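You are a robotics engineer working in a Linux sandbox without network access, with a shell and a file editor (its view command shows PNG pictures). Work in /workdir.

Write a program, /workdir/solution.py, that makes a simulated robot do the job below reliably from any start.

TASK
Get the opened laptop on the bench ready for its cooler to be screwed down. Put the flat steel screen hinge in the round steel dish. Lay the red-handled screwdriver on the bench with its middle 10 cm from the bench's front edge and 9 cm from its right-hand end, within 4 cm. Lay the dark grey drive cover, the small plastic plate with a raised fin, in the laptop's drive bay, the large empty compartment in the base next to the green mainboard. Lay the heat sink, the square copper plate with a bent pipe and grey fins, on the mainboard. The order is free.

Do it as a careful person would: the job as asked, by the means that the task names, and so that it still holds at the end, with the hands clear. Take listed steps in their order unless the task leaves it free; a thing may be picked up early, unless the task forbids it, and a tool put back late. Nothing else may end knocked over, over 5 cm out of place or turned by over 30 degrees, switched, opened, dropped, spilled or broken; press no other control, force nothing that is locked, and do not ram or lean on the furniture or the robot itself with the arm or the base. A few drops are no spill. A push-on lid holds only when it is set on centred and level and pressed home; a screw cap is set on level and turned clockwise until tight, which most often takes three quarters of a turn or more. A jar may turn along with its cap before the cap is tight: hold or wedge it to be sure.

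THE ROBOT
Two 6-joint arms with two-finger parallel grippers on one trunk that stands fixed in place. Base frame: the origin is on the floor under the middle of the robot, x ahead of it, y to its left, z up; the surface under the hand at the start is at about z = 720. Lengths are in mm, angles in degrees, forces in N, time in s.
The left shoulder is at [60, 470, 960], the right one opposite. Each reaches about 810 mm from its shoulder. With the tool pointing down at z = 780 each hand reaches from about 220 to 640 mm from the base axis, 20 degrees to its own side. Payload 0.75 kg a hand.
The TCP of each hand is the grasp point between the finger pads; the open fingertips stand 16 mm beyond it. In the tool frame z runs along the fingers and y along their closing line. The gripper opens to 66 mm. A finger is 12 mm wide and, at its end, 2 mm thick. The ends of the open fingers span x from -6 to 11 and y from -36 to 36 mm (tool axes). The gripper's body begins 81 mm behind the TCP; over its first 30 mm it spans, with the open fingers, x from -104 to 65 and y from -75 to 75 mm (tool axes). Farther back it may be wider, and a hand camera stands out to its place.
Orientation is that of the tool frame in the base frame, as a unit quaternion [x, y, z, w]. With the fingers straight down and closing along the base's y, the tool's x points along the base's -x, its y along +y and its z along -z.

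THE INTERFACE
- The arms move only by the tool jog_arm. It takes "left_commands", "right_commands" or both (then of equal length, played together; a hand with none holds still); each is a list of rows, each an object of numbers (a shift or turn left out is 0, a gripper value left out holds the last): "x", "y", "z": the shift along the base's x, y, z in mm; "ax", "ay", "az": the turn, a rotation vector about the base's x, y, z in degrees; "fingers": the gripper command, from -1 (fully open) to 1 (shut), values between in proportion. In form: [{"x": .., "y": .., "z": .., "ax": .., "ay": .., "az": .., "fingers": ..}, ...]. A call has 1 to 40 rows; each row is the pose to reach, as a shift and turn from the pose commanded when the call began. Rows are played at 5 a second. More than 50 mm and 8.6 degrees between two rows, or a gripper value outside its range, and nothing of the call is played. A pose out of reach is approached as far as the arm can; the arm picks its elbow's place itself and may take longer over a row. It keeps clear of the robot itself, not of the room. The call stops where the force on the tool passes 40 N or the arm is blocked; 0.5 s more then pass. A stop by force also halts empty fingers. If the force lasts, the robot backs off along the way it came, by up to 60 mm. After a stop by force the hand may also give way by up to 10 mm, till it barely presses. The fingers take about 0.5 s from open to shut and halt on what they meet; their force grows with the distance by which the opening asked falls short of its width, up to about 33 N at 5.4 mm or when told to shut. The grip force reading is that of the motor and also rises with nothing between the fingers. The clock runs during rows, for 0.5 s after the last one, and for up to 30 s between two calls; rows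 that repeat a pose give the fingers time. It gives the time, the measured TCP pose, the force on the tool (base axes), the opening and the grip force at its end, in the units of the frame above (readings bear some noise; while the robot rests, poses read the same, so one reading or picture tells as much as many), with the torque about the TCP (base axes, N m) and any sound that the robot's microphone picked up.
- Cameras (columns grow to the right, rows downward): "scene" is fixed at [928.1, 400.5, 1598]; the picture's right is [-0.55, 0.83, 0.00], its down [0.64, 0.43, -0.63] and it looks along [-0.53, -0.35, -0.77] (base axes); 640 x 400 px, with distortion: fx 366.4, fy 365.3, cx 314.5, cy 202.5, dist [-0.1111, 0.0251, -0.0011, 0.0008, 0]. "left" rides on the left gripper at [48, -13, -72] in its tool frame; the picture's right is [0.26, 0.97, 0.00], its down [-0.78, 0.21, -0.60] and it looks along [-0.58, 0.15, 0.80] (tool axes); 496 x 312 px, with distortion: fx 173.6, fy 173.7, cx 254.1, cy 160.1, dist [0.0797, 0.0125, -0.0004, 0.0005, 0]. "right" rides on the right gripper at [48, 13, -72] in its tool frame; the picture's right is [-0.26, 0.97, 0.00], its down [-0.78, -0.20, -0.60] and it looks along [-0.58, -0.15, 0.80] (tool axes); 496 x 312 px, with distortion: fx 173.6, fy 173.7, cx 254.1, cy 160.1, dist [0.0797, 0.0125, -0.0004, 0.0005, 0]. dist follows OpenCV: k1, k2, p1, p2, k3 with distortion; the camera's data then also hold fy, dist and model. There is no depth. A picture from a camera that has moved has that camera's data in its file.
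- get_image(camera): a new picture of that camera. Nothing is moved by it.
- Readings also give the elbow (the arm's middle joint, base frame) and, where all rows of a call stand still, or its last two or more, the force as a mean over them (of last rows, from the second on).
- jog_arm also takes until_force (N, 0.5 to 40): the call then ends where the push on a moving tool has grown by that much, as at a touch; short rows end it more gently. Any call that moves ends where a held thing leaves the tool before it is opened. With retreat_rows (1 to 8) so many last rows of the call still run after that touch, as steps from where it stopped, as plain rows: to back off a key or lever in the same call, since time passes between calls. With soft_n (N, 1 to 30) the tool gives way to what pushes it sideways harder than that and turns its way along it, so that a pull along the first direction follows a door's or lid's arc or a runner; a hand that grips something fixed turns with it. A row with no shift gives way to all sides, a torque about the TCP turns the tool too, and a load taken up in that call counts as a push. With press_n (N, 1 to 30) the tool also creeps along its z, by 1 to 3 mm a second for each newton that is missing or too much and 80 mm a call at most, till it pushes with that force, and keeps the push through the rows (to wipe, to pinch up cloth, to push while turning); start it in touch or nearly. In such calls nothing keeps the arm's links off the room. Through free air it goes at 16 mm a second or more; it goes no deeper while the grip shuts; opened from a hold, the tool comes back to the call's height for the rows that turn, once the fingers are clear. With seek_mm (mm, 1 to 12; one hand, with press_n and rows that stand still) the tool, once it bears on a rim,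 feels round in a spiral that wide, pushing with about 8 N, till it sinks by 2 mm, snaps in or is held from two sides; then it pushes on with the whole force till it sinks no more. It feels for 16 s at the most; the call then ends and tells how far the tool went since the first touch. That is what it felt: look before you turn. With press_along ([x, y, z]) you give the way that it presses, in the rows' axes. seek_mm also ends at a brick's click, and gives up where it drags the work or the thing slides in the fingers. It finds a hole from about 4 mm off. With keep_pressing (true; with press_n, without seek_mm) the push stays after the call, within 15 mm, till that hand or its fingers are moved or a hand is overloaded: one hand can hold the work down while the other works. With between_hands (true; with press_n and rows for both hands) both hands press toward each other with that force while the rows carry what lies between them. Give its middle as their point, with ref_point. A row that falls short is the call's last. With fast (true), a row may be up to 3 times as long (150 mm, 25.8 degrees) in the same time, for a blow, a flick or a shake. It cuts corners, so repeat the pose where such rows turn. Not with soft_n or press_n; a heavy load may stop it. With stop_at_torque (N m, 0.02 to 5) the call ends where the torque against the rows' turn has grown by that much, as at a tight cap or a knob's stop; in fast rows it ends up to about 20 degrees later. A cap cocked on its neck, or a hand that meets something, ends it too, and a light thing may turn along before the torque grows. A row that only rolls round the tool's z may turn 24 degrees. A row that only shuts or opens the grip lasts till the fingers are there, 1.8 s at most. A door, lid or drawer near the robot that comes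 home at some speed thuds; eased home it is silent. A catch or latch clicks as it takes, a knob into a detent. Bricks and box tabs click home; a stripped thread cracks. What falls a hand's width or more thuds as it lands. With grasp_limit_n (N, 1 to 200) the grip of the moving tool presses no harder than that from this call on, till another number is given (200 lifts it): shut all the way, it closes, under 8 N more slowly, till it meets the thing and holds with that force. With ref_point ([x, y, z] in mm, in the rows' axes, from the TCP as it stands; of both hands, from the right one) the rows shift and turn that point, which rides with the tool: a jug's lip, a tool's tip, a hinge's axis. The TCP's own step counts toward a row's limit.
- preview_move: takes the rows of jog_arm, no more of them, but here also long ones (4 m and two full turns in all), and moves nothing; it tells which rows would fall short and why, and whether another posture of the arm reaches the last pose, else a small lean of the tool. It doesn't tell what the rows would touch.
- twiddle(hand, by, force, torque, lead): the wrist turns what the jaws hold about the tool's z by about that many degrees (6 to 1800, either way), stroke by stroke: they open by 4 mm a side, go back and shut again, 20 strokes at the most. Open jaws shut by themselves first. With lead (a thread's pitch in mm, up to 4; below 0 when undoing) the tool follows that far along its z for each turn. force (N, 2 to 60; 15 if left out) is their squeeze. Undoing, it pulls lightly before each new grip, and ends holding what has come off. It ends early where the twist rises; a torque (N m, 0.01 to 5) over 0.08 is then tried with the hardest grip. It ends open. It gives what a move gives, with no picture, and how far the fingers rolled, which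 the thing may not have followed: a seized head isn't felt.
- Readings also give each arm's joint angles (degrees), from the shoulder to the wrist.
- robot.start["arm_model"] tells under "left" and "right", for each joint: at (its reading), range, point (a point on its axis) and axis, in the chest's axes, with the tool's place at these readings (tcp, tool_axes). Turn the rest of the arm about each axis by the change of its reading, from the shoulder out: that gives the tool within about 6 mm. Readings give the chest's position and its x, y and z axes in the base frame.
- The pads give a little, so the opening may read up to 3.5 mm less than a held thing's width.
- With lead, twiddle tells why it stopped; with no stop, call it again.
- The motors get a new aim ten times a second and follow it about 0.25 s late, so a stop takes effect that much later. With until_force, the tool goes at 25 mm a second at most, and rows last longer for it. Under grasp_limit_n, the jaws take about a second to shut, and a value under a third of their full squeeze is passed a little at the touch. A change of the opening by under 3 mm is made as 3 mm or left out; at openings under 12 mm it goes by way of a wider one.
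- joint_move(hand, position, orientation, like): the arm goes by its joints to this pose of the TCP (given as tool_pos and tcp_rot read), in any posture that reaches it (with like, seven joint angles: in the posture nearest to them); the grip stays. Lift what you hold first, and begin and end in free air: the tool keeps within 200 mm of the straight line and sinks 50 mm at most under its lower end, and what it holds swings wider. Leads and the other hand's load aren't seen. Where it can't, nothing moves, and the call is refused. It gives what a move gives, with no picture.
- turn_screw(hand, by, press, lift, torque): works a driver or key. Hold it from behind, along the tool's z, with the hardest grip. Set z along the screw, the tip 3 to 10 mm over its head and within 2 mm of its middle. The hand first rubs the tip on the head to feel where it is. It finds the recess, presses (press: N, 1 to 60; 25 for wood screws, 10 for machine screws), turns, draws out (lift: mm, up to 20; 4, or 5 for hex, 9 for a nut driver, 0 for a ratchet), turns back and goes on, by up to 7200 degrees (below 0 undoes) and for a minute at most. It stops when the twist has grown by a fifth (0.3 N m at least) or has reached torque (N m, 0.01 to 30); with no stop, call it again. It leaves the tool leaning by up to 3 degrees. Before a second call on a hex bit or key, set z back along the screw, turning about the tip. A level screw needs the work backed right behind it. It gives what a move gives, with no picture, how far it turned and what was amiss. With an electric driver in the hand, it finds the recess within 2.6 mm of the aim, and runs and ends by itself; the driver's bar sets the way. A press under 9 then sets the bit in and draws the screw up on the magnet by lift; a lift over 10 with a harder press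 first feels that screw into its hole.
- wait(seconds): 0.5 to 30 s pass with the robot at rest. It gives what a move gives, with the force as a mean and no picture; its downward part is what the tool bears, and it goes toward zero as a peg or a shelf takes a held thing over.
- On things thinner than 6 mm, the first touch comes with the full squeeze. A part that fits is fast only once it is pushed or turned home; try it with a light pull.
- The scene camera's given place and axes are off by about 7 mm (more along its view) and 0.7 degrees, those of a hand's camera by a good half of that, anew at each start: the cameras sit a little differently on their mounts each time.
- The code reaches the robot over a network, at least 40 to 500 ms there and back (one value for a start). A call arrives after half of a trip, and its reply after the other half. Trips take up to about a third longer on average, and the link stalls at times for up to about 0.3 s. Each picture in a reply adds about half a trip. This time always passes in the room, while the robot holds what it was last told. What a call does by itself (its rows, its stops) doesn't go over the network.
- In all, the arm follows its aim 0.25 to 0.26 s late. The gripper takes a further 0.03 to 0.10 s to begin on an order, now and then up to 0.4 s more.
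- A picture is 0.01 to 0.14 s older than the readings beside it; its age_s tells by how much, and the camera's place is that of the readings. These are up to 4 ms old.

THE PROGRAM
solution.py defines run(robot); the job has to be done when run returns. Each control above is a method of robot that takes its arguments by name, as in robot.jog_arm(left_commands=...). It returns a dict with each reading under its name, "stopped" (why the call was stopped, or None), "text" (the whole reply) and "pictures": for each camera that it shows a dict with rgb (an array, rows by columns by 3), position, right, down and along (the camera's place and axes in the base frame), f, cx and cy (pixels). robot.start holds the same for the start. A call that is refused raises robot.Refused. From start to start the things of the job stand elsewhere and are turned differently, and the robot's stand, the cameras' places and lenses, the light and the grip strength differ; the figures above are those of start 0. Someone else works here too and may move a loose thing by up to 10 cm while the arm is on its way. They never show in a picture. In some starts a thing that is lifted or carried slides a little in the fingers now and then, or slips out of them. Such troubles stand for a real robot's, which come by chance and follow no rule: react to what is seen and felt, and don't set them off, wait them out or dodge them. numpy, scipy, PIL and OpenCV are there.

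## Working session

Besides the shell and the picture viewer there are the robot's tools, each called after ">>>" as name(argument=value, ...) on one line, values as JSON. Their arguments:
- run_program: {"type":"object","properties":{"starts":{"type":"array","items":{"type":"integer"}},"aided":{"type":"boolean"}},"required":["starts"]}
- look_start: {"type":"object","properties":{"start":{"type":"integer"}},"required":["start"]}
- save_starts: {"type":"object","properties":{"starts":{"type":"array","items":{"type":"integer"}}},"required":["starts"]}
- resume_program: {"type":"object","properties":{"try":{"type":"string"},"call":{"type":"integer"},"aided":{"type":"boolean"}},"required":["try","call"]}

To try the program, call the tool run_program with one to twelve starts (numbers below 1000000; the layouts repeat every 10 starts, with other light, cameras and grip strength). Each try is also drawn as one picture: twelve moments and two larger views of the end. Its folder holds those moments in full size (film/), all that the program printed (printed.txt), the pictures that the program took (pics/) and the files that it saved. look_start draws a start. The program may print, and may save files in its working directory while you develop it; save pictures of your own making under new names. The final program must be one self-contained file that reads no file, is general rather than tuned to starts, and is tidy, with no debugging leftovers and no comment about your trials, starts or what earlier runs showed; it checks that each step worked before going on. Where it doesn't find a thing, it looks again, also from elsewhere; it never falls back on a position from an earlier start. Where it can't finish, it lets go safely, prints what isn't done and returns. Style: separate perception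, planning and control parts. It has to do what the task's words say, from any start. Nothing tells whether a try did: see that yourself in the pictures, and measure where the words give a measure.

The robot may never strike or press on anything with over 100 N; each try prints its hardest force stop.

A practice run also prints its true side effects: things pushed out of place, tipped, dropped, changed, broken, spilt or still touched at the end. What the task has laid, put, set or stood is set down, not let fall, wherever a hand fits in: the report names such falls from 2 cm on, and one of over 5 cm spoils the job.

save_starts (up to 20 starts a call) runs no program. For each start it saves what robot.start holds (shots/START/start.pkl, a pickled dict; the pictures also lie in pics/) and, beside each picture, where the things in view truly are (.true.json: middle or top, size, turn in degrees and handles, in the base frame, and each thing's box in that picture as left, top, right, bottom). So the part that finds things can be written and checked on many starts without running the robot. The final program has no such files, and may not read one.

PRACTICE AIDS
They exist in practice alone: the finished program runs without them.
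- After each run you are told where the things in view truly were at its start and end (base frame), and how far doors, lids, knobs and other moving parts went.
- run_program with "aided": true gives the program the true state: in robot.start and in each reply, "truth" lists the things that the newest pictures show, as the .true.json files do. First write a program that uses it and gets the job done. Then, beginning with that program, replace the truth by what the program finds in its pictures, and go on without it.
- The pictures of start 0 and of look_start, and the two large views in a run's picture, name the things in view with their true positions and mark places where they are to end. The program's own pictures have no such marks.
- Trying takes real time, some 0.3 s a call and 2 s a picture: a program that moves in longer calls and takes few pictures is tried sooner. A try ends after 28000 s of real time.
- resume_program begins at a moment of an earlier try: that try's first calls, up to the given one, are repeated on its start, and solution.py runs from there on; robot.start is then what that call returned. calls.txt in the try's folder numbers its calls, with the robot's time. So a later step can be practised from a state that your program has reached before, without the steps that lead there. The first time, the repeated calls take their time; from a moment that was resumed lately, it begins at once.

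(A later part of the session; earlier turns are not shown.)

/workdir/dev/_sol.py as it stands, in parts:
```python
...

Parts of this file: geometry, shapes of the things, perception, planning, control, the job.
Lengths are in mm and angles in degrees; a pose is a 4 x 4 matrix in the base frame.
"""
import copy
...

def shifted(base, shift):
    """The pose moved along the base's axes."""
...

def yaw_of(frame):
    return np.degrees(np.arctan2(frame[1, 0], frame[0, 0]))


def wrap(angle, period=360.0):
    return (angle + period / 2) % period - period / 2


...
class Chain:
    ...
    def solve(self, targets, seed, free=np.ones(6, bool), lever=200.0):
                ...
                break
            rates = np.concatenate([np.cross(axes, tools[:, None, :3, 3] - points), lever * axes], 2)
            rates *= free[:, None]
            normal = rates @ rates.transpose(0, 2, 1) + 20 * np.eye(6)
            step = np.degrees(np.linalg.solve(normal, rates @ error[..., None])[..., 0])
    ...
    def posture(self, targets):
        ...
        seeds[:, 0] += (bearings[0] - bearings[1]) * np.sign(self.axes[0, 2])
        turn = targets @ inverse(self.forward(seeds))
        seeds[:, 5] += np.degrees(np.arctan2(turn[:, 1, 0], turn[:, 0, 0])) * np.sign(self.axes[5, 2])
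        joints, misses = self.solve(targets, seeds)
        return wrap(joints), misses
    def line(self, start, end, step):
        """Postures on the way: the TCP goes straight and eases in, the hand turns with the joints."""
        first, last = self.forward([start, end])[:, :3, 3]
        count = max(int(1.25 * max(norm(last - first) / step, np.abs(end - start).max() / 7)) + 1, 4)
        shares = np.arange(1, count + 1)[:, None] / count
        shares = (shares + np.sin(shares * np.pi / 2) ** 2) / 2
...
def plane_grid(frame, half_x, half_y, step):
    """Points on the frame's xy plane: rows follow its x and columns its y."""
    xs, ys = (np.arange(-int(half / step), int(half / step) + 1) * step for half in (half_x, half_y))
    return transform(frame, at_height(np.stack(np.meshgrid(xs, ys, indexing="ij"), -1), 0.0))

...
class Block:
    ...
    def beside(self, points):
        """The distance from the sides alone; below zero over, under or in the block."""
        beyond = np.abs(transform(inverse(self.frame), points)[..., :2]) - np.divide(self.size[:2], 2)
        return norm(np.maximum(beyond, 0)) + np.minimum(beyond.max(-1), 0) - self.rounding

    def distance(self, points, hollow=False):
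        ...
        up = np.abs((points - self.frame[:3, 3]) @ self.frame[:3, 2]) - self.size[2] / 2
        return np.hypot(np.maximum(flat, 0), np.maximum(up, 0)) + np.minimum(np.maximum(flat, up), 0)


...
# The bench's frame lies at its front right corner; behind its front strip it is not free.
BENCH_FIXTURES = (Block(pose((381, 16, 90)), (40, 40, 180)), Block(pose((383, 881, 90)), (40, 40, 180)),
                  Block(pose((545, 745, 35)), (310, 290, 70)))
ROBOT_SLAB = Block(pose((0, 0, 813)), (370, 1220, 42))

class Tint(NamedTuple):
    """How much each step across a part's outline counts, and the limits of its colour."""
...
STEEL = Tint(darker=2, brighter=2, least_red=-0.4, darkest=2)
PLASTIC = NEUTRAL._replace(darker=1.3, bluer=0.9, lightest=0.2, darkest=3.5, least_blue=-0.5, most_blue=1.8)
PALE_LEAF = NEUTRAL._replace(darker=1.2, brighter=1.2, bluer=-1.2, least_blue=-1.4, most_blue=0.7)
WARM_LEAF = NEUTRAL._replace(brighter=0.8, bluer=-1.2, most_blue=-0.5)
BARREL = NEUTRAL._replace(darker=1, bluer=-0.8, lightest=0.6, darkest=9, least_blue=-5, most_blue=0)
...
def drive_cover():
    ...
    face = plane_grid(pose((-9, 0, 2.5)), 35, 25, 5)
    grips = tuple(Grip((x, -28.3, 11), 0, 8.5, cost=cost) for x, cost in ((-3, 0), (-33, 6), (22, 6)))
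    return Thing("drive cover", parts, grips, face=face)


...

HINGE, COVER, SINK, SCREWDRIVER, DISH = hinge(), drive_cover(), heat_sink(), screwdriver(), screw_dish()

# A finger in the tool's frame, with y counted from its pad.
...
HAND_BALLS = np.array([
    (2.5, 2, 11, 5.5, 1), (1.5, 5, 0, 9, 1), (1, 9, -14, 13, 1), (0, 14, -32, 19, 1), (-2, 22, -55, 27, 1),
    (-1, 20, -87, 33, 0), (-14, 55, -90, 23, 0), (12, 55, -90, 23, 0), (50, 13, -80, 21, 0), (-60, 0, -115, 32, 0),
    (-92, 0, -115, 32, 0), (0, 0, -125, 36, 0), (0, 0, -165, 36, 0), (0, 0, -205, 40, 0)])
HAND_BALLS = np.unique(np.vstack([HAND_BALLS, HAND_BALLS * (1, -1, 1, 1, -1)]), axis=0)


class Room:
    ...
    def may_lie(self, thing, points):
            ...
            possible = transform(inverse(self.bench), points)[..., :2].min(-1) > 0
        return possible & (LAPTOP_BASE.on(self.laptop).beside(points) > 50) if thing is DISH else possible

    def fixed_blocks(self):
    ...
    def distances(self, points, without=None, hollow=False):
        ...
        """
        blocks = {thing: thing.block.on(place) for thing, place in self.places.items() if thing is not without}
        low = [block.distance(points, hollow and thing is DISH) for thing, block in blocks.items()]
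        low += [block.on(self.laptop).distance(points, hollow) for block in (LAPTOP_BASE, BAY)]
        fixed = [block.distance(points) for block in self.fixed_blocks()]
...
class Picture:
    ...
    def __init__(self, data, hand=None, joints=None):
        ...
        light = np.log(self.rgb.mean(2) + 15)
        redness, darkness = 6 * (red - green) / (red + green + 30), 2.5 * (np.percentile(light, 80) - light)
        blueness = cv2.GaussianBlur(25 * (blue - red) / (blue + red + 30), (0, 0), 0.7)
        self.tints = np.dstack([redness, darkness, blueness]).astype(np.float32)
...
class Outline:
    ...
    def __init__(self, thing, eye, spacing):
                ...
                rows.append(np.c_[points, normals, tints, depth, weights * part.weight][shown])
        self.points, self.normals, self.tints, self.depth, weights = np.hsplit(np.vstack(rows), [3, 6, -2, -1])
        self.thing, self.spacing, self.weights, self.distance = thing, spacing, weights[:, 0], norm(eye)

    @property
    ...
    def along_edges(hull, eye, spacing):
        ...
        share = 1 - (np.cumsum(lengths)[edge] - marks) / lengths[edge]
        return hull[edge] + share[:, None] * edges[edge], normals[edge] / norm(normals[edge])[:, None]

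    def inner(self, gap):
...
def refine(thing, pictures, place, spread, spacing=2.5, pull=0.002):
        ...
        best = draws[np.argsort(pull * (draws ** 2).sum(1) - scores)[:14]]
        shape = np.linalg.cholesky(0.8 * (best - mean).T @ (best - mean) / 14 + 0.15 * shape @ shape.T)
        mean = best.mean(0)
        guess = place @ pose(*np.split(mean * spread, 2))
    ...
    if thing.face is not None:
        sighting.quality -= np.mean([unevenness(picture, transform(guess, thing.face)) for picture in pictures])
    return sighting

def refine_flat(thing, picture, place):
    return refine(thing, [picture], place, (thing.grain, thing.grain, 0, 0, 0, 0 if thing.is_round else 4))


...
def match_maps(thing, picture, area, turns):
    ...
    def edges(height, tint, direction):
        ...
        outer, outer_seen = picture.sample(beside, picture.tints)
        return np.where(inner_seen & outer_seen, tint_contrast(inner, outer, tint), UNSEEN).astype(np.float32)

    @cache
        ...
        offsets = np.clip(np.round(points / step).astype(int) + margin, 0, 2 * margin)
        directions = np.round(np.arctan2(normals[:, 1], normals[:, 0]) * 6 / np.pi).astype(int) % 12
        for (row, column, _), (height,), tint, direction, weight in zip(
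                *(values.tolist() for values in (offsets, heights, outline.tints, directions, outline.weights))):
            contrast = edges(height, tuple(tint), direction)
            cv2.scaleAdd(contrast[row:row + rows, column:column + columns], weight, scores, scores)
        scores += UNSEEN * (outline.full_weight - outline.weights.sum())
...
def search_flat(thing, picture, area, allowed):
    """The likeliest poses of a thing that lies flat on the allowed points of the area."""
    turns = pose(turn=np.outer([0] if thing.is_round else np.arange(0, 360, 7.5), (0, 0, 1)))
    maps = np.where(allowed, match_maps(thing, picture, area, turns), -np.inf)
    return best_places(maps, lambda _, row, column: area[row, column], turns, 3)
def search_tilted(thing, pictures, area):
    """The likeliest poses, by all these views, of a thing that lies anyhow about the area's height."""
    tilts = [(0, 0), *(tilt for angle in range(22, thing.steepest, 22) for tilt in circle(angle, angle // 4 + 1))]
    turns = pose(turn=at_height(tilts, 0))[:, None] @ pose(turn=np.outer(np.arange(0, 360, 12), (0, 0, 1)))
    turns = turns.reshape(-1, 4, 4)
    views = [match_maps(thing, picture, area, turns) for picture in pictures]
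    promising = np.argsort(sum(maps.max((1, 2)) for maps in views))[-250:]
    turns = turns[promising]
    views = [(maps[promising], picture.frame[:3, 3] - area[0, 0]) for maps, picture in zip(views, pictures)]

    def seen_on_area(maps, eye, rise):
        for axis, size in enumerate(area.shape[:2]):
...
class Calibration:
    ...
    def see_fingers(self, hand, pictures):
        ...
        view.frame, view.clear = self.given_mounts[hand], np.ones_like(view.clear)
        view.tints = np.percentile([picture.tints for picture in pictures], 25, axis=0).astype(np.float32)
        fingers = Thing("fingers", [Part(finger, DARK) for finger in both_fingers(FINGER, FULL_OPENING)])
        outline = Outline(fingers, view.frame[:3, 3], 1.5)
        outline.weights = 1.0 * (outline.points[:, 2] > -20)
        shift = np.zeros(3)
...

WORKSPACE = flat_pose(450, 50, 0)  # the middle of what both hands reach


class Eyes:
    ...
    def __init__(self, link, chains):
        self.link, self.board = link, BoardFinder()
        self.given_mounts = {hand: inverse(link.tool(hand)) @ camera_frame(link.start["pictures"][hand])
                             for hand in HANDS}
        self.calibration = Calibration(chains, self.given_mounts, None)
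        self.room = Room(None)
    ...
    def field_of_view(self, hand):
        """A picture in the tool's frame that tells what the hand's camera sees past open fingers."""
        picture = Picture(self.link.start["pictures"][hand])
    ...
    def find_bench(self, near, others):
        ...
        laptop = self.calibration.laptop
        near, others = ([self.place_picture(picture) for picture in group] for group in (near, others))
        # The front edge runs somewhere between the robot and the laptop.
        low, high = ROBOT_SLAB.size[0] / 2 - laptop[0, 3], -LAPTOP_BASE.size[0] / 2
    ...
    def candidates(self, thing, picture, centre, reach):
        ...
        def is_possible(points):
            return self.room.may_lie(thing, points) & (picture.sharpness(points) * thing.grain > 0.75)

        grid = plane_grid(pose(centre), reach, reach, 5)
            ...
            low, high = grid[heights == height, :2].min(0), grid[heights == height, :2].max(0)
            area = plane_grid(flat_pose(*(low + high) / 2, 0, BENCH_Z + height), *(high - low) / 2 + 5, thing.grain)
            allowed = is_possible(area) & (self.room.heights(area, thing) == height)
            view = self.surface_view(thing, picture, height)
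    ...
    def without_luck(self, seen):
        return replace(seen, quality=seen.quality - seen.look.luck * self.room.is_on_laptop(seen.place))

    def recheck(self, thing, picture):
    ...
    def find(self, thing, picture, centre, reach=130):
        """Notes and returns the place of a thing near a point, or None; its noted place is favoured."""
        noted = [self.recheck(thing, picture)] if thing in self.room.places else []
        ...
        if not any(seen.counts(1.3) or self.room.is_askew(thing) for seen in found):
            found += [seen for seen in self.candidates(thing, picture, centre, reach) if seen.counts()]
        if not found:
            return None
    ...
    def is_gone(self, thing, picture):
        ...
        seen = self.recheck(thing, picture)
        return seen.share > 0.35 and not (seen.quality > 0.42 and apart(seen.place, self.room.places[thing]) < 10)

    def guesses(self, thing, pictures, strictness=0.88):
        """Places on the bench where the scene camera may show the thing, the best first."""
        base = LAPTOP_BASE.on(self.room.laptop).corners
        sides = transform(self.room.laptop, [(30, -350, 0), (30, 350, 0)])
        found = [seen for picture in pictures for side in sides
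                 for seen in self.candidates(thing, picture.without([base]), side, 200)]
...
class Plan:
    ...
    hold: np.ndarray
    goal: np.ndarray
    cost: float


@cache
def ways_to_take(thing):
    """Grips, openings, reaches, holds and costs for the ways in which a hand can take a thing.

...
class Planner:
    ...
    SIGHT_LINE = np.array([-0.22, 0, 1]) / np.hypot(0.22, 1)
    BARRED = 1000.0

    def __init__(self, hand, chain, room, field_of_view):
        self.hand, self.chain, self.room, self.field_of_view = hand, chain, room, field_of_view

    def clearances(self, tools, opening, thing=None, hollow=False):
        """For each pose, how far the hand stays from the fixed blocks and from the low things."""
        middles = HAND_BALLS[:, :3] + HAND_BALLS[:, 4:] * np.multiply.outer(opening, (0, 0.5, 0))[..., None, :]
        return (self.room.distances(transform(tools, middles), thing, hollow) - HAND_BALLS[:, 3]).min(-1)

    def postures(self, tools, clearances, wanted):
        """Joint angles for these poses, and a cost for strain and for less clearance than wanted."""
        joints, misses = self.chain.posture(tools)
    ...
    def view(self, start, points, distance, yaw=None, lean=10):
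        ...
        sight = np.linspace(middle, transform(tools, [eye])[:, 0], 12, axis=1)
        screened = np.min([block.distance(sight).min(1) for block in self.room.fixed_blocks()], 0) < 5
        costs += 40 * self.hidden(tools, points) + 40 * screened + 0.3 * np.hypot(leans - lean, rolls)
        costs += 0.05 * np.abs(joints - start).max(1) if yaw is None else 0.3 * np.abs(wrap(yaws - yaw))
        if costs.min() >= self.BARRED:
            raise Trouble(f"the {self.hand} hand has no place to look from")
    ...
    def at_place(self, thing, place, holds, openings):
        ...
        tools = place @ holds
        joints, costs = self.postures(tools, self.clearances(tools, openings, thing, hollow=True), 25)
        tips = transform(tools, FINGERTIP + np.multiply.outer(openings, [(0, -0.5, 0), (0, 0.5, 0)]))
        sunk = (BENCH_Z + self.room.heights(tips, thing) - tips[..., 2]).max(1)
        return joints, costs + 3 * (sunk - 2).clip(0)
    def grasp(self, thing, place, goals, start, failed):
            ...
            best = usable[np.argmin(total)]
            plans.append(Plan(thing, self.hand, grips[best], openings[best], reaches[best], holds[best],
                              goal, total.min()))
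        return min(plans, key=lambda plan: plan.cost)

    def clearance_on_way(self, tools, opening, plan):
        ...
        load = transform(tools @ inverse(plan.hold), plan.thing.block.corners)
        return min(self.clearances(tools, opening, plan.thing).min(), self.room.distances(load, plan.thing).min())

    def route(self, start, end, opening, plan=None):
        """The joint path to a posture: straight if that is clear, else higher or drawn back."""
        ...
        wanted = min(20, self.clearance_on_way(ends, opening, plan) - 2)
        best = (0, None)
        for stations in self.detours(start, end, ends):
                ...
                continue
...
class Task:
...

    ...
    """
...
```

```bash
cd /workdir/dev; cat > e2.py <<'E'
from ed import *
sub('60_arm','''    def lower(self, target, careful, opening=None):
        """Goes down to a pose, the last stretch in short steps, till it is there or bears."""
        self.move(raised(target, careful), opening=opening)
''','''    def lower(self, target):
        """Goes down to a pose in short steps, till it is there or bears on something."""
''','return self.opening < 1\n','return self.opening < 0.4\n')
between('70_job','    def take(self, plan, place):','    def held(self','''    def take(self, plan, place, is_wary):
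        """Shuts the fingers on the thing; if wary, only after a last look from close by."""
        arm, thing, tool = self.arms[plan.hand], plan.thing, place @ plan.reach
        # The lower finger of a rolled hand rises as it shuts, so the hand follows it down.
        dip = (plan.opening - plan.grip.width) / 2 * abs(tool[2, 1])
        arm.move(raised(tool, dip + 14), opening=plan.opening)
        if is_wary and self.eyes.is_gone(thing, self.eyes.hand_picture(plan.hand)):
            raise Trouble(f"the {thing.name} has been moved")
        arm.lower(raised(tool, dip))
        if arm.miss(tool)[2] > dip + 10:
            raise Trouble(f"the fingers do not get round the {thing.name}")
        if dip > 1.5:
            arm.move(raised(arm.tool, -dip), opening=plan.grip.width + 4)
        arm.set_fingers(0)
        if arm.is_empty or not plan.fits(arm.opening):
            raise Trouble(f"the fingers missed the {thing.name}")
        plan.hold = plan.hold @ inverse(tool) @ arm.tool

''')
sub('70_job','''        self.arms[plan.hand].lower(goal @ plan.hold, 22)
''','''        arm, tool = self.arms[plan.hand], goal @ plan.hold
        arm.move(raised(tool, 22))
        arm.lower(tool)
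''','self.take(plan, place)','self.take(plan, place, is_wary=not task.failed_plans)')
sub('50_plan','''    goal: np.ndarray
    cost: float
''','''    goal: np.ndarray
    cost: float

    def fits(self, opening):
        """Whether shut fingers can hold the thing; the hinge may have tipped up between them."""
        return self.thing is HINGE if opening < 1.5 else abs(opening - self.grip.width) < 6.5
''')
sub('60_arm','''        self.lead = np.zeros(6)
        return self.opening
''','''        self.lead = np.zeros(6)
''')
between('70_job','        views = {hand: self.calibrate(hand)','    def find_laptop(self)','''        self.calibrate("left")
        sides = [self.view_side("left")]
        self.find_bench(self.calibrate("right"))
        sides.append(self.view_side("right"))
        self.find_things([self.eyes.scene_picture(shot) for shot in shots], sides)

    def view_side(self, hand):
        middle = transform(self.room.laptop, (*SIDES[hand], 0))
        return self.look(hand, middle, 400, yaw=0, lean=0)

    def find_things(self, scenes, sides):
        """Notes where the things beside the laptop seem to lie, and where the dish first stood."""
        overviews = scenes + [self.eyes.place_picture(picture) for picture in sides]
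        for thing in (DISH, SINK, COVER, SCREWDRIVER):
            for place in self.eyes.guesses(thing, overviews)[:1]:
                self.room.places[thing] = place
        seen = self.room.dish_home = self.locate(DISH)
        for first in self.eyes.guesses(DISH, scenes, 1.15)[:1]:
            if 25 < apart(first, seen) < 130:
                self.room.dish_home = first

''')
sub('70_job','(*SIDES[hand], 0)','BESIDE_LAPTOP[hand]')
sub('35_eyes','''        sides = transform(self.room.laptop, [(30, -350, 0), (30, 350, 0)])
''','''        sides = transform(self.room.laptop, list(BESIDE_LAPTOP.values()))
''','WORKSPACE = flat_pose(450, 50, 0)  # the middle of what both hands reach\n','WORKSPACE = flat_pose(450, 50, 0)  # the middle of what both hands reach\nBESIDE_LAPTOP = {"left": (30, 350, 0), "right": (30, -350, 0)}\n',
'"""Places on the bench where the scene camera may show the thing, the best first."""','"""Places beside the laptop where pictures from afar may show the thing, the best first."""')
sub('51_tasks','DISH_BERTH = 78.0','DISH_BERTH = 76.0','DISH_BERTH - norm(away), 0, 36)','DISH_BERTH - norm(away), 0, 32)')
sub('/workdir/dev/dbg.py','def _lower(self,r,target,careful,opening=None)','def _lower(self,r,target)',"say('fingers',round(o),r)","say('fingers',round(o),self.opening)",
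"ev('gone',thing=thing.name,picture=picture,found=[(s.place,s.quality,s.share)]); say('gone?',r,","ev('gone',thing=thing.name,picture=picture,found=[(s.place,s.quality,s.share)]); say('gone?',thing.name,r,")
E
python3 e2.py; cat t50.py | head -40
```

```text
from lib import *
TN={HINGE:'steel screen hinge',COVER:'grey drive cover',SINK:'copper heat sink',SCREWDRIVER:'red screwdriver',DISH:'screw dish'}
class R: pass
def setup(s):
    r=R(); r.start=pickle.load(open(f'../shots/{s}/start.pkl','rb')); T={t['name']:t for t in json.load(open(f'../shots/{s}/pics/000_scene.true.json'))['things']}
    J=Job(r); room=J.room; room.laptop=flat_pose(*T['opened laptop']['centre'][:2],0); room.bench=room.laptop@pose((-176,-506,0))
    for th,n in TN.items():
        if th is HINGE: room.places[th]=room.laptop@pose((-86.8,-124.7,BOARD_Z))
        else: room.places[th]=flat_pose(*T[n]['centre'][:2],0 if th.is_round else T[n]['yaw'])
    room.dish_home=room.places[DISH]
    return J
if __name__=='__main__':
  for s in range(10):
    J=setup(s); room=J.room; out=f'{s}'; t0=time.time()
    q={h:J.arms[h].joints for h in HANDS}
    for h in HANDS:
        P=J.planners[h]
        for point,distance,yaw,lean in J.BOARD_VIEWS[:6]:
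            e=P.view(q[h],transform(room.laptop,[(*point,BOARD_Z)]),distance,yaw=yaw,lean=lean); P.route(q[h],e,66); q[h]=e
    for kind in (DishAside,ScrewdriverToCorner,DishAtHome,HingeIntoDish):
        task=kind(room); th=task.thing; place=room.places[th]
        if task.is_done(place): continue
        try: p=J.plan(task,place)
        except Trouble as e: out+=f'\n   {e}'; continue
        P=J.planners[p.hand]; ch=P.chain
        v=P.view(q[p.hand],transform(place,th.corners),210); r0=P.route(q[p.hand],v,66)
        a=ch.posture(raised(place@p.reach,HOVER))[0][0]; r1=P.route(v,a,66); b=ch.posture(raised(p.goal@p.hold,HOVER))[0][0]
        load=transform(inverse(p.hold),th.block.corners)
        r2=P.route(a,b,20,p); q[p.hand]=b
        c=[P.clearances(x[None],w,th,True).min() for x,w in((place@p.reach,p.opening),(p.goal@p.hold,p.grip.loose))]
        g=inverse(room.laptop)@p.goal
        out+=f'\n   {th.name[:6]:6} {p.hand[0]} c{p.cost:5.1f} lean{np.degrees(np.arcsin(-p.reach[2,0])):4.0f} roll{np.degrees(np.arcsin(p.reach[2,1])):4.0f} clr {c[0]:4.0f}{c[1]:4.0f} goal {g[:2,3].round()} {yaw_of(g):.0f} rows {len(r0)} {len(r1)} {len(r2)} zmax {ch.forward(r2)[:,2,3].max()-720:.0f} rclr {P.clearance_on_way(ch.forward(r2),20,p):.0f} g{th.grips.index(p.grip)}'
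        if th is SCREWDRIVER: out+=f' off {apart(p.goal,screwdriver_spot(room)):.0f}'
        if th is DISH: out+=f' off {apart(p.goal,room.dish_home):.0f}'
        room.places[th]=p.goal
        if not task.is_done(p.goal): out+=' NOT DONE'
    print(out,f'{time.time()-t0:.0f}s')
```

```bash
cd /workdir/dev; cat > t104.py <<'E'
from t50 import *
for s in range(10):
    J=setup(s); out=f'{s}'
    for h in HANDS:
        P=J.planners[h]; m=transform(J.room.laptop,[BESIDE_LAPTOP[h]]); q=P.view(J.arms[h].rest,m,400,yaw=0,lean=0); T=P.chain.forward(q)
        g=plane_grid(pose(m[0]),170,170,10).reshape(-1,3)
        out+=f' {h} {T[:3,3].round()} z{T[:3,2].round(2)} seen {1-P.hidden(T[None],g)[0]:.2f}'
    print(out)
E
python3 t104.py; python3 t50.py | grep -v hinge | cut -c1-130
```

```text
0 left [ 443.  433. 1037.] z[-0. -0. -1.] seen 0.76 right [ 443. -293. 1039.] z[ 0. -0. -1.] seen 0.77
1 left [ 443.  433. 1037.] z[-0. -0. -1.] seen 0.76 right [ 443. -293. 1039.] z[ 0.  0. -1.] seen 0.77
2 left [ 394.  433. 1037.] z[ 0.  0. -1.] seen 0.77 right [ 394. -293. 1039.] z[-0. -0. -1.] seen 0.78
3 left [ 494.  433. 1037.] z[ 0. -0. -1.] seen 0.77 right [ 493. -293. 1040.] z[ 0. -0. -1.] seen 0.77
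4 left [ 444.  432. 1037.] z[ 0. -0. -1.] seen 0.77 right [ 443. -293. 1039.] z[ 0.  0. -1.] seen 0.77
5 left [ 493.  483. 1037.] z[ 0.  0. -1.] seen 0.77 right [ 493. -243. 1039.] z[ 0.  0. -1.] seen 0.77
6 left [ 493.  483. 1037.] z[ 0. -0. -1.] seen 0.77 right [ 493. -243. 1039.] z[-0. -0. -1.] seen 0.77
7 left [ 494.  433. 1037.] z[ 0. -0. -1.] seen 0.77 right [ 494. -293. 1039.] z[ 0.  0. -1.] seen 0.77
8 left [ 444.  483. 1037.] z[ 0. -0. -1.] seen 0.77 right [ 444. -243. 1039.] z[ 0. -0. -1.] seen 0.77
9 left [ 443.  533. 1038.] z[ 0.  0. -1.] seen 0.77 right [ 444. -193. 1039.] z[-0.  0. -1.] seen 0.77
0
   dish   r c  2.0 lean   0 roll   0 clr   72  52 goal [ -66. -317.] 0 rows 13 10 4 zmax 97 rclr 82 g1 off 80
   screwd r c 13.3 lean   0 roll   0 clr   42  19 goal [ -84. -436.] -30 rows 6 11 34 zmax 92 rclr 33 g0 off 22
   dish   r c  1.9 lean   0 roll   0 clr   65 107 goal [ -42. -373.] 0 rows 6 33 4 zmax 97 rclr 74 g2 off 34
1
   dish   r c  2.1 lean   0 roll   0 clr  114  61 goal [ -37. -325.] 0 rows 13 10 4 zmax 97 rclr 90 g1 off 80
   screwd r c 20.6 lean   0 roll  14 clr   45  20 goal [ -86. -440.] -15 rows 5 4 20 zmax 93 rclr 34 g0 off 26
   dish   r c  1.9 lean   0 roll   0 clr   72 106 goal [ -55. -368.] 0 rows 5 16 4 zmax 97 rclr 76 g2 off 34
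2
   screwd r c 10.9 lean  -8 roll  14 clr   23  14 goal [ -70. -422.] 15 rows 10 10 35 zmax 93 rclr 22 g0 off 8
3
   screwd r c  6.8 lean  16 roll   0 clr   17  67 goal [ -76. -416.] -60 rows 9 16 34 zmax 157 rclr 21 g0 off 0
4
   screwd r c  2.4 lean   0 roll   5 clr   53  19 goal [ -76. -416.] 150 rows 14 10 21 zmax 92 rclr 33 g0 off 0
5
   screwd r c  6.6 lean -16 roll   5 clr   59  91 goal [ -76. -416.] -45 rows 13 8 23 zmax 91 rclr 18 g0 off 0
6
   screwd r c  6.1 lean  16 roll  -5 clr   65 100 goal [ -76. -416.] -90 rows 10 22 22 zmax 92 rclr 21 g0 off 0
7
   dish   r c  1.9 lean   0 roll   0 clr   98  63 goal [ -50. -315.] 0 rows 11 19 4 zmax 97 rclr 90 g2 off 80
   screwd r c 22.4 lean -16 roll  14 clr   26  21 goal [ -84. -436.] 165 rows 5 15 32 zmax 92 rclr 26 g0 off 22
   dish   r c  1.8 lean   0 roll   0 clr   52  92 goal [ -50. -365.] 0 rows 6 11 4 zmax 97 rclr 75 g3 off 30
8
   screwd r c  6.7 lean   0 roll  14 clr   57  18 goal [ -76. -416.] -15 rows 7 14 19 zmax 93 rclr 30 g0 off 0
9
   screwd r c  6.4 lean   8 roll   5 clr   53  32 goal [ -68. -416.] -135 rows 9 13 14 zmax 67 rclr 16 g0 off 8
```

```bash
cd /workdir/dev; cp -r ../src ../src_v29; cat > e3.py <<'E'
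from ed import *
sub('00_head','''Parts of this file: geometry, shapes of the things, perception, planning, control, the job.
Lengths are in mm and angles in degrees; a pose is a 4 x 4 matrix in the base frame.
''','''Both arms are first calibrated on the mainboard. Each thing is then found by its outline, moved,
and looked at again, until all four are seen at their places.

Parts of this file: geometry, shapes of the things, perception, planning, control, the job.
Lengths are in mm and angles in degrees; a pose is a 4 x 4 matrix in the base frame.
''')
sub('10_geometry',
'''            rates = np.concatenate([np.cross(axes, tools[:, None, :3, 3] - points), lever * axes], 2)
            rates *= free[:, None]
''','''            speeds = np.cross(axes, tools[:, None, :3, 3] - points)
            rates = np.concatenate([speeds, lever * axes], 2) * free[:, None]
''',
'''        turn = targets @ inverse(self.forward(seeds))
        seeds[:, 5] += np.degrees(np.arctan2(turn[:, 1, 0], turn[:, 0, 0])) * np.sign(self.axes[5, 2])
''','''        seeds[:, 5] += yaw_of(targets @ inverse(self.forward(seeds))) * np.sign(self.axes[5, 2])
''',
'''def yaw_of(frame):
    return np.degrees(np.arctan2(frame[1, 0], frame[0, 0]))''','''def yaw_of(poses):
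    return np.degrees(np.arctan2(poses[..., 1, 0], poses[..., 0, 0]))''',
'''"""Postures on the way: the TCP goes straight and eases in, the hand turns with the joints."""''',
'''"""Postures on the way: the TCP goes straight and eases in, while the hand turns."""''',
'''        count = max(int(1.25 * max(norm(last - first) / step, np.abs(end - start).max() / 7)) + 1, 4)
''','''        steps = max(norm(last - first) / step, np.abs(end - start).max() / 7)
        count = max(int(1.25 * steps) + 1, 4)
''',
'''    xs, ys = (np.arange(-int(half / step), int(half / step) + 1) * step for half in (half_x, half_y))
''','''    counts = int(half_x / step), int(half_y / step)
    xs, ys = (np.arange(-count, count + 1) * step for count in counts)
''',
'''        beyond = np.abs(transform(inverse(self.frame), points)[..., :2]) - np.divide(self.size[:2], 2)
''','''        local = transform(inverse(self.frame), points)
        beyond = np.abs(local[..., :2]) - np.divide(self.size[:2], 2)
''',
'''        return np.hypot(np.maximum(flat, 0), np.maximum(up, 0)) + np.minimum(np.maximum(flat, up), 0)
''','''        depth = np.minimum(np.maximum(flat, up), 0)
        return np.hypot(np.maximum(flat, 0), np.maximum(up, 0)) + depth
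''',
'''def wrap(angle, period=360.0):
    return (angle + period / 2) % period - period / 2
''','''def wrap(angle):
    return (angle + 180) % 360 - 180
''')
sub('20_shapes','''BENCH_FIXTURES = (Block(pose((381, 16, 90)), (40, 40, 180)), Block(pose((383, 881, 90)), (40, 40, 180)),
''','''BENCH_FIXTURES = (Block(pose((381, 16, 90)), (40, 40, 180)),
                  Block(pose((383, 881, 90)), (40, 40, 180)),
''','''ROBOT_SLAB = Block(pose((0, 0, 813)), (370, 1220, 42))
''','''ROBOT_SLAB = Block(pose((0, 0, 813)), (370, 1220, 42))

''')
sub('21_things','''PLASTIC = NEUTRAL._replace(darker=1.3, bluer=0.9, lightest=0.2, darkest=3.5, least_blue=-0.5, most_blue=1.8)
''','''PLASTIC = NEUTRAL._replace(darker=1.3, bluer=0.9, lightest=0.2, darkest=3.5,
                           least_blue=-0.5, most_blue=1.8)
''','''    grips = tuple(Grip((x, -28.3, 11), 0, 8.5, cost=cost) for x, cost in ((-3, 0), (-33, 6), (22, 6)))
''','''    grips = tuple(Grip((x, -28.3, 11), 0, 8.5, cost=cost)
                  for x, cost in ((-3, 0), (-33, 6), (22, 6)))
''','''HINGE, COVER, SINK, SCREWDRIVER, DISH = hinge(), drive_cover(), heat_sink(), screwdriver(), screw_dish()
''','''HINGE, COVER, SINK = hinge(), drive_cover(), heat_sink()
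SCREWDRIVER, DISH = screwdriver(), screw_dish()
''')
between('21_things','    (2.5, 2, 11, 5.5, 1)','HAND_BALLS = np.unique','''    (2.5, 2, 11, 5.5, 1), (1.5, 5, 0, 9, 1), (1, 9, -14, 13, 1), (0, 14, -32, 19, 1),
    (-2, 22, -55, 27, 1), (-1, 20, -87, 33, 0), (-14, 55, -90, 23, 0), (12, 55, -90, 23, 0),
    (50, 13, -80, 21, 0), (-60, 0, -115, 32, 0), (-92, 0, -115, 32, 0), (0, 0, -125, 36, 0),
    (0, 0, -165, 36, 0), (0, 0, -205, 40, 0)])
''')
sub('22_room','''        return possible & (LAPTOP_BASE.on(self.laptop).beside(points) > 50) if thing is DISH else possible
''','''        if thing is DISH:
            possible &= LAPTOP_BASE.on(self.laptop).beside(points) > 50
        return possible
''','''        blocks = {thing: thing.block.on(place) for thing, place in self.places.items() if thing is not without}
        low = [block.distance(points, hollow and thing is DISH) for thing, block in blocks.items()]
''','''        low = [thing.block.on(place).distance(points, hollow and thing is DISH)
               for thing, place in self.places.items() if thing is not without]
''')
sub('30_picture','''        redness, darkness = 6 * (red - green) / (red + green + 30), 2.5 * (np.percentile(light, 80) - light)
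''','''        redness = 6 * (red - green) / (red + green + 30)
        darkness = 2.5 * (np.percentile(light, 80) - light)
''')
sub('32_outline','''        self.points, self.normals, self.tints, self.depth, weights = np.hsplit(np.vstack(rows), [3, 6, -2, -1])
        self.thing, self.spacing, self.weights, self.distance = thing, spacing, weights[:, 0], norm(eye)
''','''        rows = np.vstack(rows)
        self.points, self.normals, self.tints, self.depth = np.hsplit(rows[:, :-1], [3, 6, -1])
        self.weights = rows[:, -1]
        self.thing, self.spacing, self.distance = thing, spacing, norm(eye)
''','''        return hull[edge] + share[:, None] * edges[edge], normals[edge] / norm(normals[edge])[:, None]
''','''        points = hull[edge] + share[:, None] * edges[edge]
        return points, normals[edge] / norm(normals[edge])[:, None]
''','''        shape = np.linalg.cholesky(0.8 * (best - mean).T @ (best - mean) / 14 + 0.15 * shape @ shape.T)
''','''        scatter = 0.8 * (best - mean).T @ (best - mean) / len(best)
        shape = np.linalg.cholesky(scatter + 0.15 * shape @ shape.T)
''','''        sighting.quality -= np.mean([unevenness(picture, transform(guess, thing.face)) for picture in pictures])
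''','''        face = transform(guess, thing.face)
        sighting.quality -= np.mean([unevenness(picture, face) for picture in pictures])
''','''    return refine(thing, [picture], place, (thing.grain, thing.grain, 0, 0, 0, 0 if thing.is_round else 4))
''','''    spread = (thing.grain, thing.grain, 0, 0, 0, 0 if thing.is_round else 4)
    return refine(thing, [picture], place, spread)
''','''        return np.where(inner_seen & outer_seen, tint_contrast(inner, outer, tint), UNSEEN).astype(np.float32)
''','''        contrast = tint_contrast(inner, outer, tint)
        return np.where(inner_seen & outer_seen, contrast, UNSEEN).astype(np.float32)
''','''        for (row, column, _), (height,), tint, direction, weight in zip(
                *(values.tolist() for values in (offsets, heights, outline.tints, directions, outline.weights))):
''','''        lists = map(np.ndarray.tolist, (offsets, heights, outline.tints, directions, outline.weights))
        for (row, column, _), (height,), tint, direction, weight in zip(*lists):
''','''        directions = np.round(np.arctan2(normals[:, 1], normals[:, 0]) * 6 / np.pi).astype(int) % 12
        lists = map(np.ndarray.tolist, (offsets, heights, outline.tints, directions, outline.weights))
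        for (row, column, _), (height,), tint, direction, weight in zip(*lists):
''','''        directions = np.round(np.arctan2(normals[:, 1], normals[:, 0]) * 6 / np.pi).astype(int) % 12
        marks = offsets, heights, outline.tints, directions, outline.weights
        for (row, column, _), (height,), tint, direction, weight in zip(
                *(values.tolist() for values in marks)):
''','''    """The likeliest poses, by all these views, of a thing that lies anyhow about the area's height."""
    tilts = [(0, 0), *(tilt for angle in range(22, thing.steepest, 22) for tilt in circle(angle, angle // 4 + 1))]
    turns = pose(turn=at_height(tilts, 0))[:, None] @ pose(turn=np.outer(np.arange(0, 360, 12), (0, 0, 1)))
    turns = turns.reshape(-1, 4, 4)
''','''    """The likeliest poses, by all these views, of a thing that lies anyhow near the area."""
    rings = [circle(angle, angle // 4 + 1) for angle in range(0, thing.steepest, 22)]
    tilts = pose(turn=at_height(np.vstack(rings), 0))
    turns = (tilts[:, None] @ yaw_turns(12)).reshape(-1, 4, 4)
''','''    views = [(maps[promising], picture.frame[:3, 3] - area[0, 0]) for maps, picture in zip(views, pictures)]
''','''    views = [(maps[promising], picture.frame[:3, 3] - area[0, 0])
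             for maps, picture in zip(views, pictures)]
''','''    turns = pose(turn=np.outer([0] if thing.is_round else np.arange(0, 360, 7.5), (0, 0, 1)))
''','''    turns = yaw_turns(360 if thing.is_round else 7.5)
''')
sub('10_geometry','''def shifted(base, shift):''','''def yaw_turns(step):
    """Turns about the upright, all the way round in such steps."""
    return pose(turn=np.outer(np.arange(0, 360, step), (0, 0, 1)))


def shifted(base, shift):''')
sub('33_calib','''        view.tints = np.percentile([picture.tints for picture in pictures], 25, axis=0).astype(np.float32)
        fingers = Thing("fingers", [Part(finger, DARK) for finger in both_fingers(FINGER, FULL_OPENING)])
        outline = Outline(fingers, view.frame[:3, 3], 1.5)
''','''        view.tints = np.float32(np.percentile([picture.tints for picture in pictures], 25, axis=0))
        fingers = [Part(finger, DARK) for finger in both_fingers(FINGER, FULL_OPENING)]
        outline = Outline(Thing("fingers", fingers), view.frame[:3, 3], 1.5)
''')
sub('35_eyes','''        self.given_mounts = {hand: inverse(link.tool(hand)) @ camera_frame(link.start["pictures"][hand])
                             for hand in HANDS}
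''','''        shots = link.start["pictures"]
        self.given_mounts = {hand: inverse(link.tool(hand)) @ camera_frame(shots[hand])
                             for hand in HANDS}
''','''"""A picture in the tool's frame that tells what the hand's camera sees past open fingers."""''','''"""A picture in the tool's frame that tells what the camera sees past open fingers."""''',
'''        near, others = ([self.place_picture(picture) for picture in group] for group in (near, others))
''','''        for picture in near + others:
            self.place_picture(picture)
''','''            return self.room.may_lie(thing, points) & (picture.sharpness(points) * thing.grain > 0.75)
''','''            is_sharp = picture.sharpness(points) * thing.grain > 0.75
            return is_sharp & self.room.may_lie(thing, points)
''','''            area = plane_grid(flat_pose(*(low + high) / 2, 0, BENCH_Z + height), *(high - low) / 2 + 5, thing.grain)
''','''            middle = flat_pose(*(low + high) / 2, 0, BENCH_Z + height)
            area = plane_grid(middle, *(high - low) / 2 + 5, thing.grain)
''','''        return replace(seen, quality=seen.quality - seen.look.luck * self.room.is_on_laptop(seen.place))
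''','''        luck = seen.look.luck if self.room.is_on_laptop(seen.place) else 0
        return replace(seen, quality=seen.quality - luck)
''','''"""Notes and returns the place of a thing near a point, or None; its noted place is favoured."""''','''"""Notes and returns a thing's place near a point, or None; the noted one is favoured."""''',
'''            found += [seen for seen in self.candidates(thing, picture, centre, reach) if seen.counts()]
''','''            found += filter(Sighting.counts, self.candidates(thing, picture, centre, reach))
''','''        return seen.share > 0.35 and not (seen.quality > 0.42 and apart(seen.place, self.room.places[thing]) < 10)
''','''        is_there = seen.quality > 0.42 and apart(seen.place, self.room.places[thing]) < 10
        return seen.share > 0.35 and not is_there
''')
sub('50_plan','''        middles = HAND_BALLS[:, :3] + HAND_BALLS[:, 4:] * np.multiply.outer(opening, (0, 0.5, 0))[..., None, :]
        return (self.room.distances(transform(tools, middles), thing, hollow) - HAND_BALLS[:, 3]).min(-1)
''','''        spread = np.multiply.outer(opening, (0, 0.5, 0))[..., None, :]
        middles = transform(tools, HAND_BALLS[:, :3] + HAND_BALLS[:, 4:] * spread)
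        return (self.room.distances(middles, thing, hollow) - HAND_BALLS[:, 3]).min(-1)
''','''"""Joint angles for these poses, and a cost for strain and for less clearance than wanted."""''','''"""Joint angles for these poses, and a cost for strain and for want of clearance."""''',
'''        screened = np.min([block.distance(sight).min(1) for block in self.room.fixed_blocks()], 0) < 5
        costs += 40 * self.hidden(tools, points) + 40 * screened + 0.3 * np.hypot(leans - lean, rolls)
        costs += 0.05 * np.abs(joints - start).max(1) if yaw is None else 0.3 * np.abs(wrap(yaws - yaw))
''','''        screened = self.room.distances(sight)[0].min(1) < 5
        costs += 40 * (self.hidden(tools, points) + screened) + 0.3 * np.hypot(leans - lean, rolls)
        if yaw is None:
            costs += 0.05 * np.abs(joints - start).max(1)
        else:
            costs += 0.3 * np.abs(wrap(yaws - yaw))
''','''        joints, costs = self.postures(tools, self.clearances(tools, openings, thing, hollow=True), 25)
        tips = transform(tools, FINGERTIP + np.multiply.outer(openings, [(0, -0.5, 0), (0, 0.5, 0)]))
''','''        clearances = self.clearances(tools, openings, thing, hollow=True)
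        joints, costs = self.postures(tools, clearances, 25)
        spread = np.multiply.outer(openings, [(0, -0.5, 0), (0, 0.5, 0)])
        tips = transform(tools, FINGERTIP + spread)
''','''            plans.append(Plan(thing, self.hand, grips[best], openings[best], reaches[best], holds[best],
                              goal, total.min()))
''','''            plans.append(Plan(thing, self.hand, grips[best], openings[best], reaches[best],
                              holds[best], goal, total.min()))
''','''        return min(self.clearances(tools, opening, plan.thing).min(), self.room.distances(load, plan.thing).min())
''','''        return min(self.clearances(tools, opening, plan.thing).min(),
                   self.room.distances(load, plan.thing).min())
''','''            if np.maximum(self.chain.limits[:, 0] + 2 - fine, fine + 2 - self.chain.limits[:, 1]).max() > 0:
''','''            if (fine < low + 2).any() or (fine > high - 2).any():
''','''        best = (0, None)
''','''        low, high = self.chain.limits.T
        best = (0, None)
''','''"""Lists of postures from the start to the end: higher, nearer the robot, out from the lid."""''','''"""Lists of postures from the start to the end: straight, and then by each detour."""''',
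'''        for rise, limit, side in ((0, np.inf, 0), (25, np.inf, 0), (0, front, 0), (25, front - 50, 0),
                                  (0, np.inf, 300), (25, front + 100, 320), (90, np.inf, 0),
                                  (90, front - 50, 0), (220, front, 0)):
            stations = ends.copy()
            stations[:, 0, 3] = np.minimum(x, limit)
            stations[:, 1, 3] = middle + np.sign(y - middle) * np.maximum(np.abs(y - middle), side * (x > front))
''','''        for rise, limit, side in self.DETOURS:
            aside = np.maximum(np.abs(y - middle), side * (x > front))
            stations = ends.copy()
            stations[:, 0, 3] = np.minimum(x, front + limit)
            stations[:, 1, 3] = middle + np.sign(y - middle) * aside
''','''    BARRED = 1000.0
''','''    BARRED = 1000.0
    # Detours: how much higher, how far past the laptop's middle at most, how far out from its lid.
    DETOURS = ((0, np.inf, 0), (25, np.inf, 0), (0, 0, 0), (25, -50, 0), (0, np.inf, 300),
               (25, 100, 320), (90, np.inf, 0), (90, -50, 0), (220, 0, 0))
''')
sub('51_tasks','''        return [(self.room.places[DISH] @ flat_pose(0, 0, yaw, DISH_FLOOR), 0) for yaw in range(0, 360, 30)]
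''','''        floor = raised(self.room.places[DISH], DISH_FLOOR)
        return [(place, 0) for place in floor @ yaw_turns(30)]
''','''        plate = SINK.parts[0].corners.mean(0) * (1, 1, 0)
        return [(self.room.laptop @ flat_pose(-18, -112, yaw, BOARD_Z) @ pose(-plate), abs(yaw - 48))
''','''        from_plate = pose(-SINK.parts[0].corners.mean(0) * (1, 1, 0))
        return [(self.room.laptop @ flat_pose(-18, -112, yaw, BOARD_Z) @ from_plate, abs(yaw - 48))
''','''        return min(cv2.pointPolygonTest(board, tuple(point[:2]), True) for point in (plate, fins)) > 5
''','''        return all(cv2.pointPolygonTest(board, (x, y), True) > 5 for x, y, _ in (plate, fins))
''')
between('51_tasks','        places = spot @ np.array([pose(shift','    def is_done(self, place):\n        return apart(place, screwdriver_spot(self.room)) < 31','''        turns = yaw_turns(15)
        places = (spot @ pose(shifts_within(8, 14, 18, 22, 26))[:, None] @ turns).reshape(-1, 4, 4)
        axes = transform(places, SCREWDRIVER_AXIS)
        clearance = self.room.distances(axes, SCREWDRIVER).min((0, 2)) - 9
        inside_edges = transform(inverse(self.room.bench), axes)[..., :2].min((1, 2))
        wants = 12 - clearance, 15 - inside_edges, DISH_BERTH - norm(axes - last_dish).min(1)
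        costs = (apart(places, spot) / 7) ** 2 + 2 * np.maximum(wants, 0).sum(0)
        costs[clearance < 0] = np.inf
        best_shifts = np.argsort(costs.reshape(-1, len(turns)), axis=0)[:2]
        chosen = (best_shifts * len(turns) + np.arange(len(turns))).T.ravel()
        return [(places[index], costs[index]) for index in chosen if np.isfinite(costs[index])]

''')
sub('51_tasks','''    """One thing to move: its goals with their costs, and the test of its final place.

    Another task may have to prepare the goal. After a mishap the thing's pose is in doubt.
    """''','''    """One thing to move: goals() lists poses with their costs, is_done() judges a place.

    Another task may have to prepare the goal. After a mishap the thing's pose is in doubt.
    """''')
sub('60_arm','''"""Moves one hand to true poses; each joint's command leads by its sag and its friction's play."""''','''"""Moves one hand to true poses; each joint's command leads by its sag and its play."""''',
'''        targets = self.chain.forward(np.vstack(
            [np.linspace(a, b, int(size) + 2)[1:] for a, b, size in zip(commands, commands[1:], sizes)]))
        changes = np.hstack([targets[:, :3, 3] - tools[0, :3, 3], turn_of(targets @ inverse(tools[0]))])
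''','''        legs = zip(commands, commands[1:], sizes.astype(int) + 2)
        targets = self.chain.forward(np.vstack([np.linspace(*leg)[1:] for leg in legs]))
        changes = np.hstack([targets[:, :3, 3] - tools[0, :3, 3],
                             turn_of(targets @ inverse(tools[0]))])
''','# A joint that has come some way has taken up its play; the others show it by their miss.','# A joint that came some way has taken up its play; the others show it by their miss.')
sub('70_job','''    CORNER_VIEWS = (((-150, -450), 260, -50, -10), ((-130, -470), 230, 50, -10), ((-170, -400), 280, 0, -10),
                    ((-40, -520), 330, 20, -10), ((-170, -380), 260, -90, -10), ((0, -420), 250, 90, -10))
    SIDE_VIEWS = ((0, -10), (-60, 20), (60, 20))
    SWEEP''','''    CORNER_VIEWS = (((-150, -450), 260, -50, -10), ((-130, -470), 230, 50, -10),
                    ((-170, -400), 280, 0, -10), ((-40, -520), 330, 20, -10),
                    ((-170, -380), 260, -90, -10), ((0, -420), 250, 90, -10))
    # The yaws and leans from which a thing is examined, and the points of a search for a lost one.
    DIRECTIONS = ((0, -10), (-60, 20), (60, 20))
    SWEEP''','self.SIDE_VIEWS)','self.DIRECTIONS)',
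'''                      HingeIntoDish(self.room, dish_at_home), SinkOntoBoard(self.room), CoverIntoBay(self.room)]
''','''                      HingeIntoDish(self.room, dish_at_home), SinkOntoBoard(self.room),
                      CoverIntoBay(self.room)]
''','''        path = self.planners[hand].route(arm.joints, joints, arm.opening if plan else FULL_OPENING, plan)
        arm.follow(path, None if plan else FULL_OPENING)
''','''        opening = arm.opening if plan else FULL_OPENING
        path = self.planners[hand].route(arm.joints, joints, opening, plan)
        arm.follow(path, None if plan else opening)
''','''"""Finds the laptop, calibrates both arms on it, and finds the bench and the loose things."""''','''"""Finds the laptop, calibrates both arms on it, and finds the bench and the things."""''',
'''            seen = pictures and self.eyes.askew_sighting(thing, pictures, place[:3, 3], reach, scale)
            if not (seen and seen.counts(strictness)):
                return None
''','''            if not pictures:
                return None
            seen = self.eyes.askew_sighting(thing, pictures, place[:3, 3], reach, scale)
            if seen is None or not seen.counts(strictness):
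                return None
''','''        is_flat = norm(transform(place, thing.corners) - transform(seen.place, thing.corners)).max() < 6
        self.room.places[thing] = place if is_flat else seen.place
''','''        differences = transform(place, thing.corners) - transform(seen.place, thing.corners)
        self.room.places[thing] = place if norm(differences).max() < 6 else seen.place
''','''        sweep = [self.room.laid(thing, self.room.laptop @ pose((*point, 0))) for point in self.SWEEP]
''','''        sweep = [self.room.laid(thing, self.room.laptop @ pose((x, y, 0))) for x, y in self.SWEEP]
''','''"""Lifts the held thing and lays it at its goal, unless that is a dish that has been moved."""''','''"""Lifts the held thing and lays it at its goal, unless the dish there has been moved."""''',
'''                if task.preparation and not self.do(task.preparation) and DISH not in self.room.places:
                    return False
''','''                is_prepared = task.preparation is None or self.do(task.preparation)
                if not is_prepared and DISH not in self.room.places:
                    return False
''')
E
python3 e3.py; cd ..; awk 'length>100 {print FILENAME":"FNR": "$0}' src/*.py; cd dev; python3 t50.py > /tmp/new.txt; cp -r ../src /tmp/src_new; cp ../src_v29/* ../src/; python3 t50.py > /tmp/old.txt; cp /tmp/src_new/* ../src/; diff <(sed 's/ [0-9]*s$//' /tmp/old.txt) <(sed 's/ [0-9]*s$//' /tmp/new.txt) && echo same
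```

```text
same
```

```bash
cd /workdir/dev; python3 build.py dbg.py; cat > q.sh <<'E'
#!/bin/bash
# short report of a run: q.sh 030
for d in /workdir/runs/$1_*; do echo "== $(basename $d)"; grep "PRINT\|gone? [a-z ]* True\|NONE" $d/dbg.txt | cut -c1-${2:-130}; done
E
chmod +x q.sh
```

```text
(no output)
```

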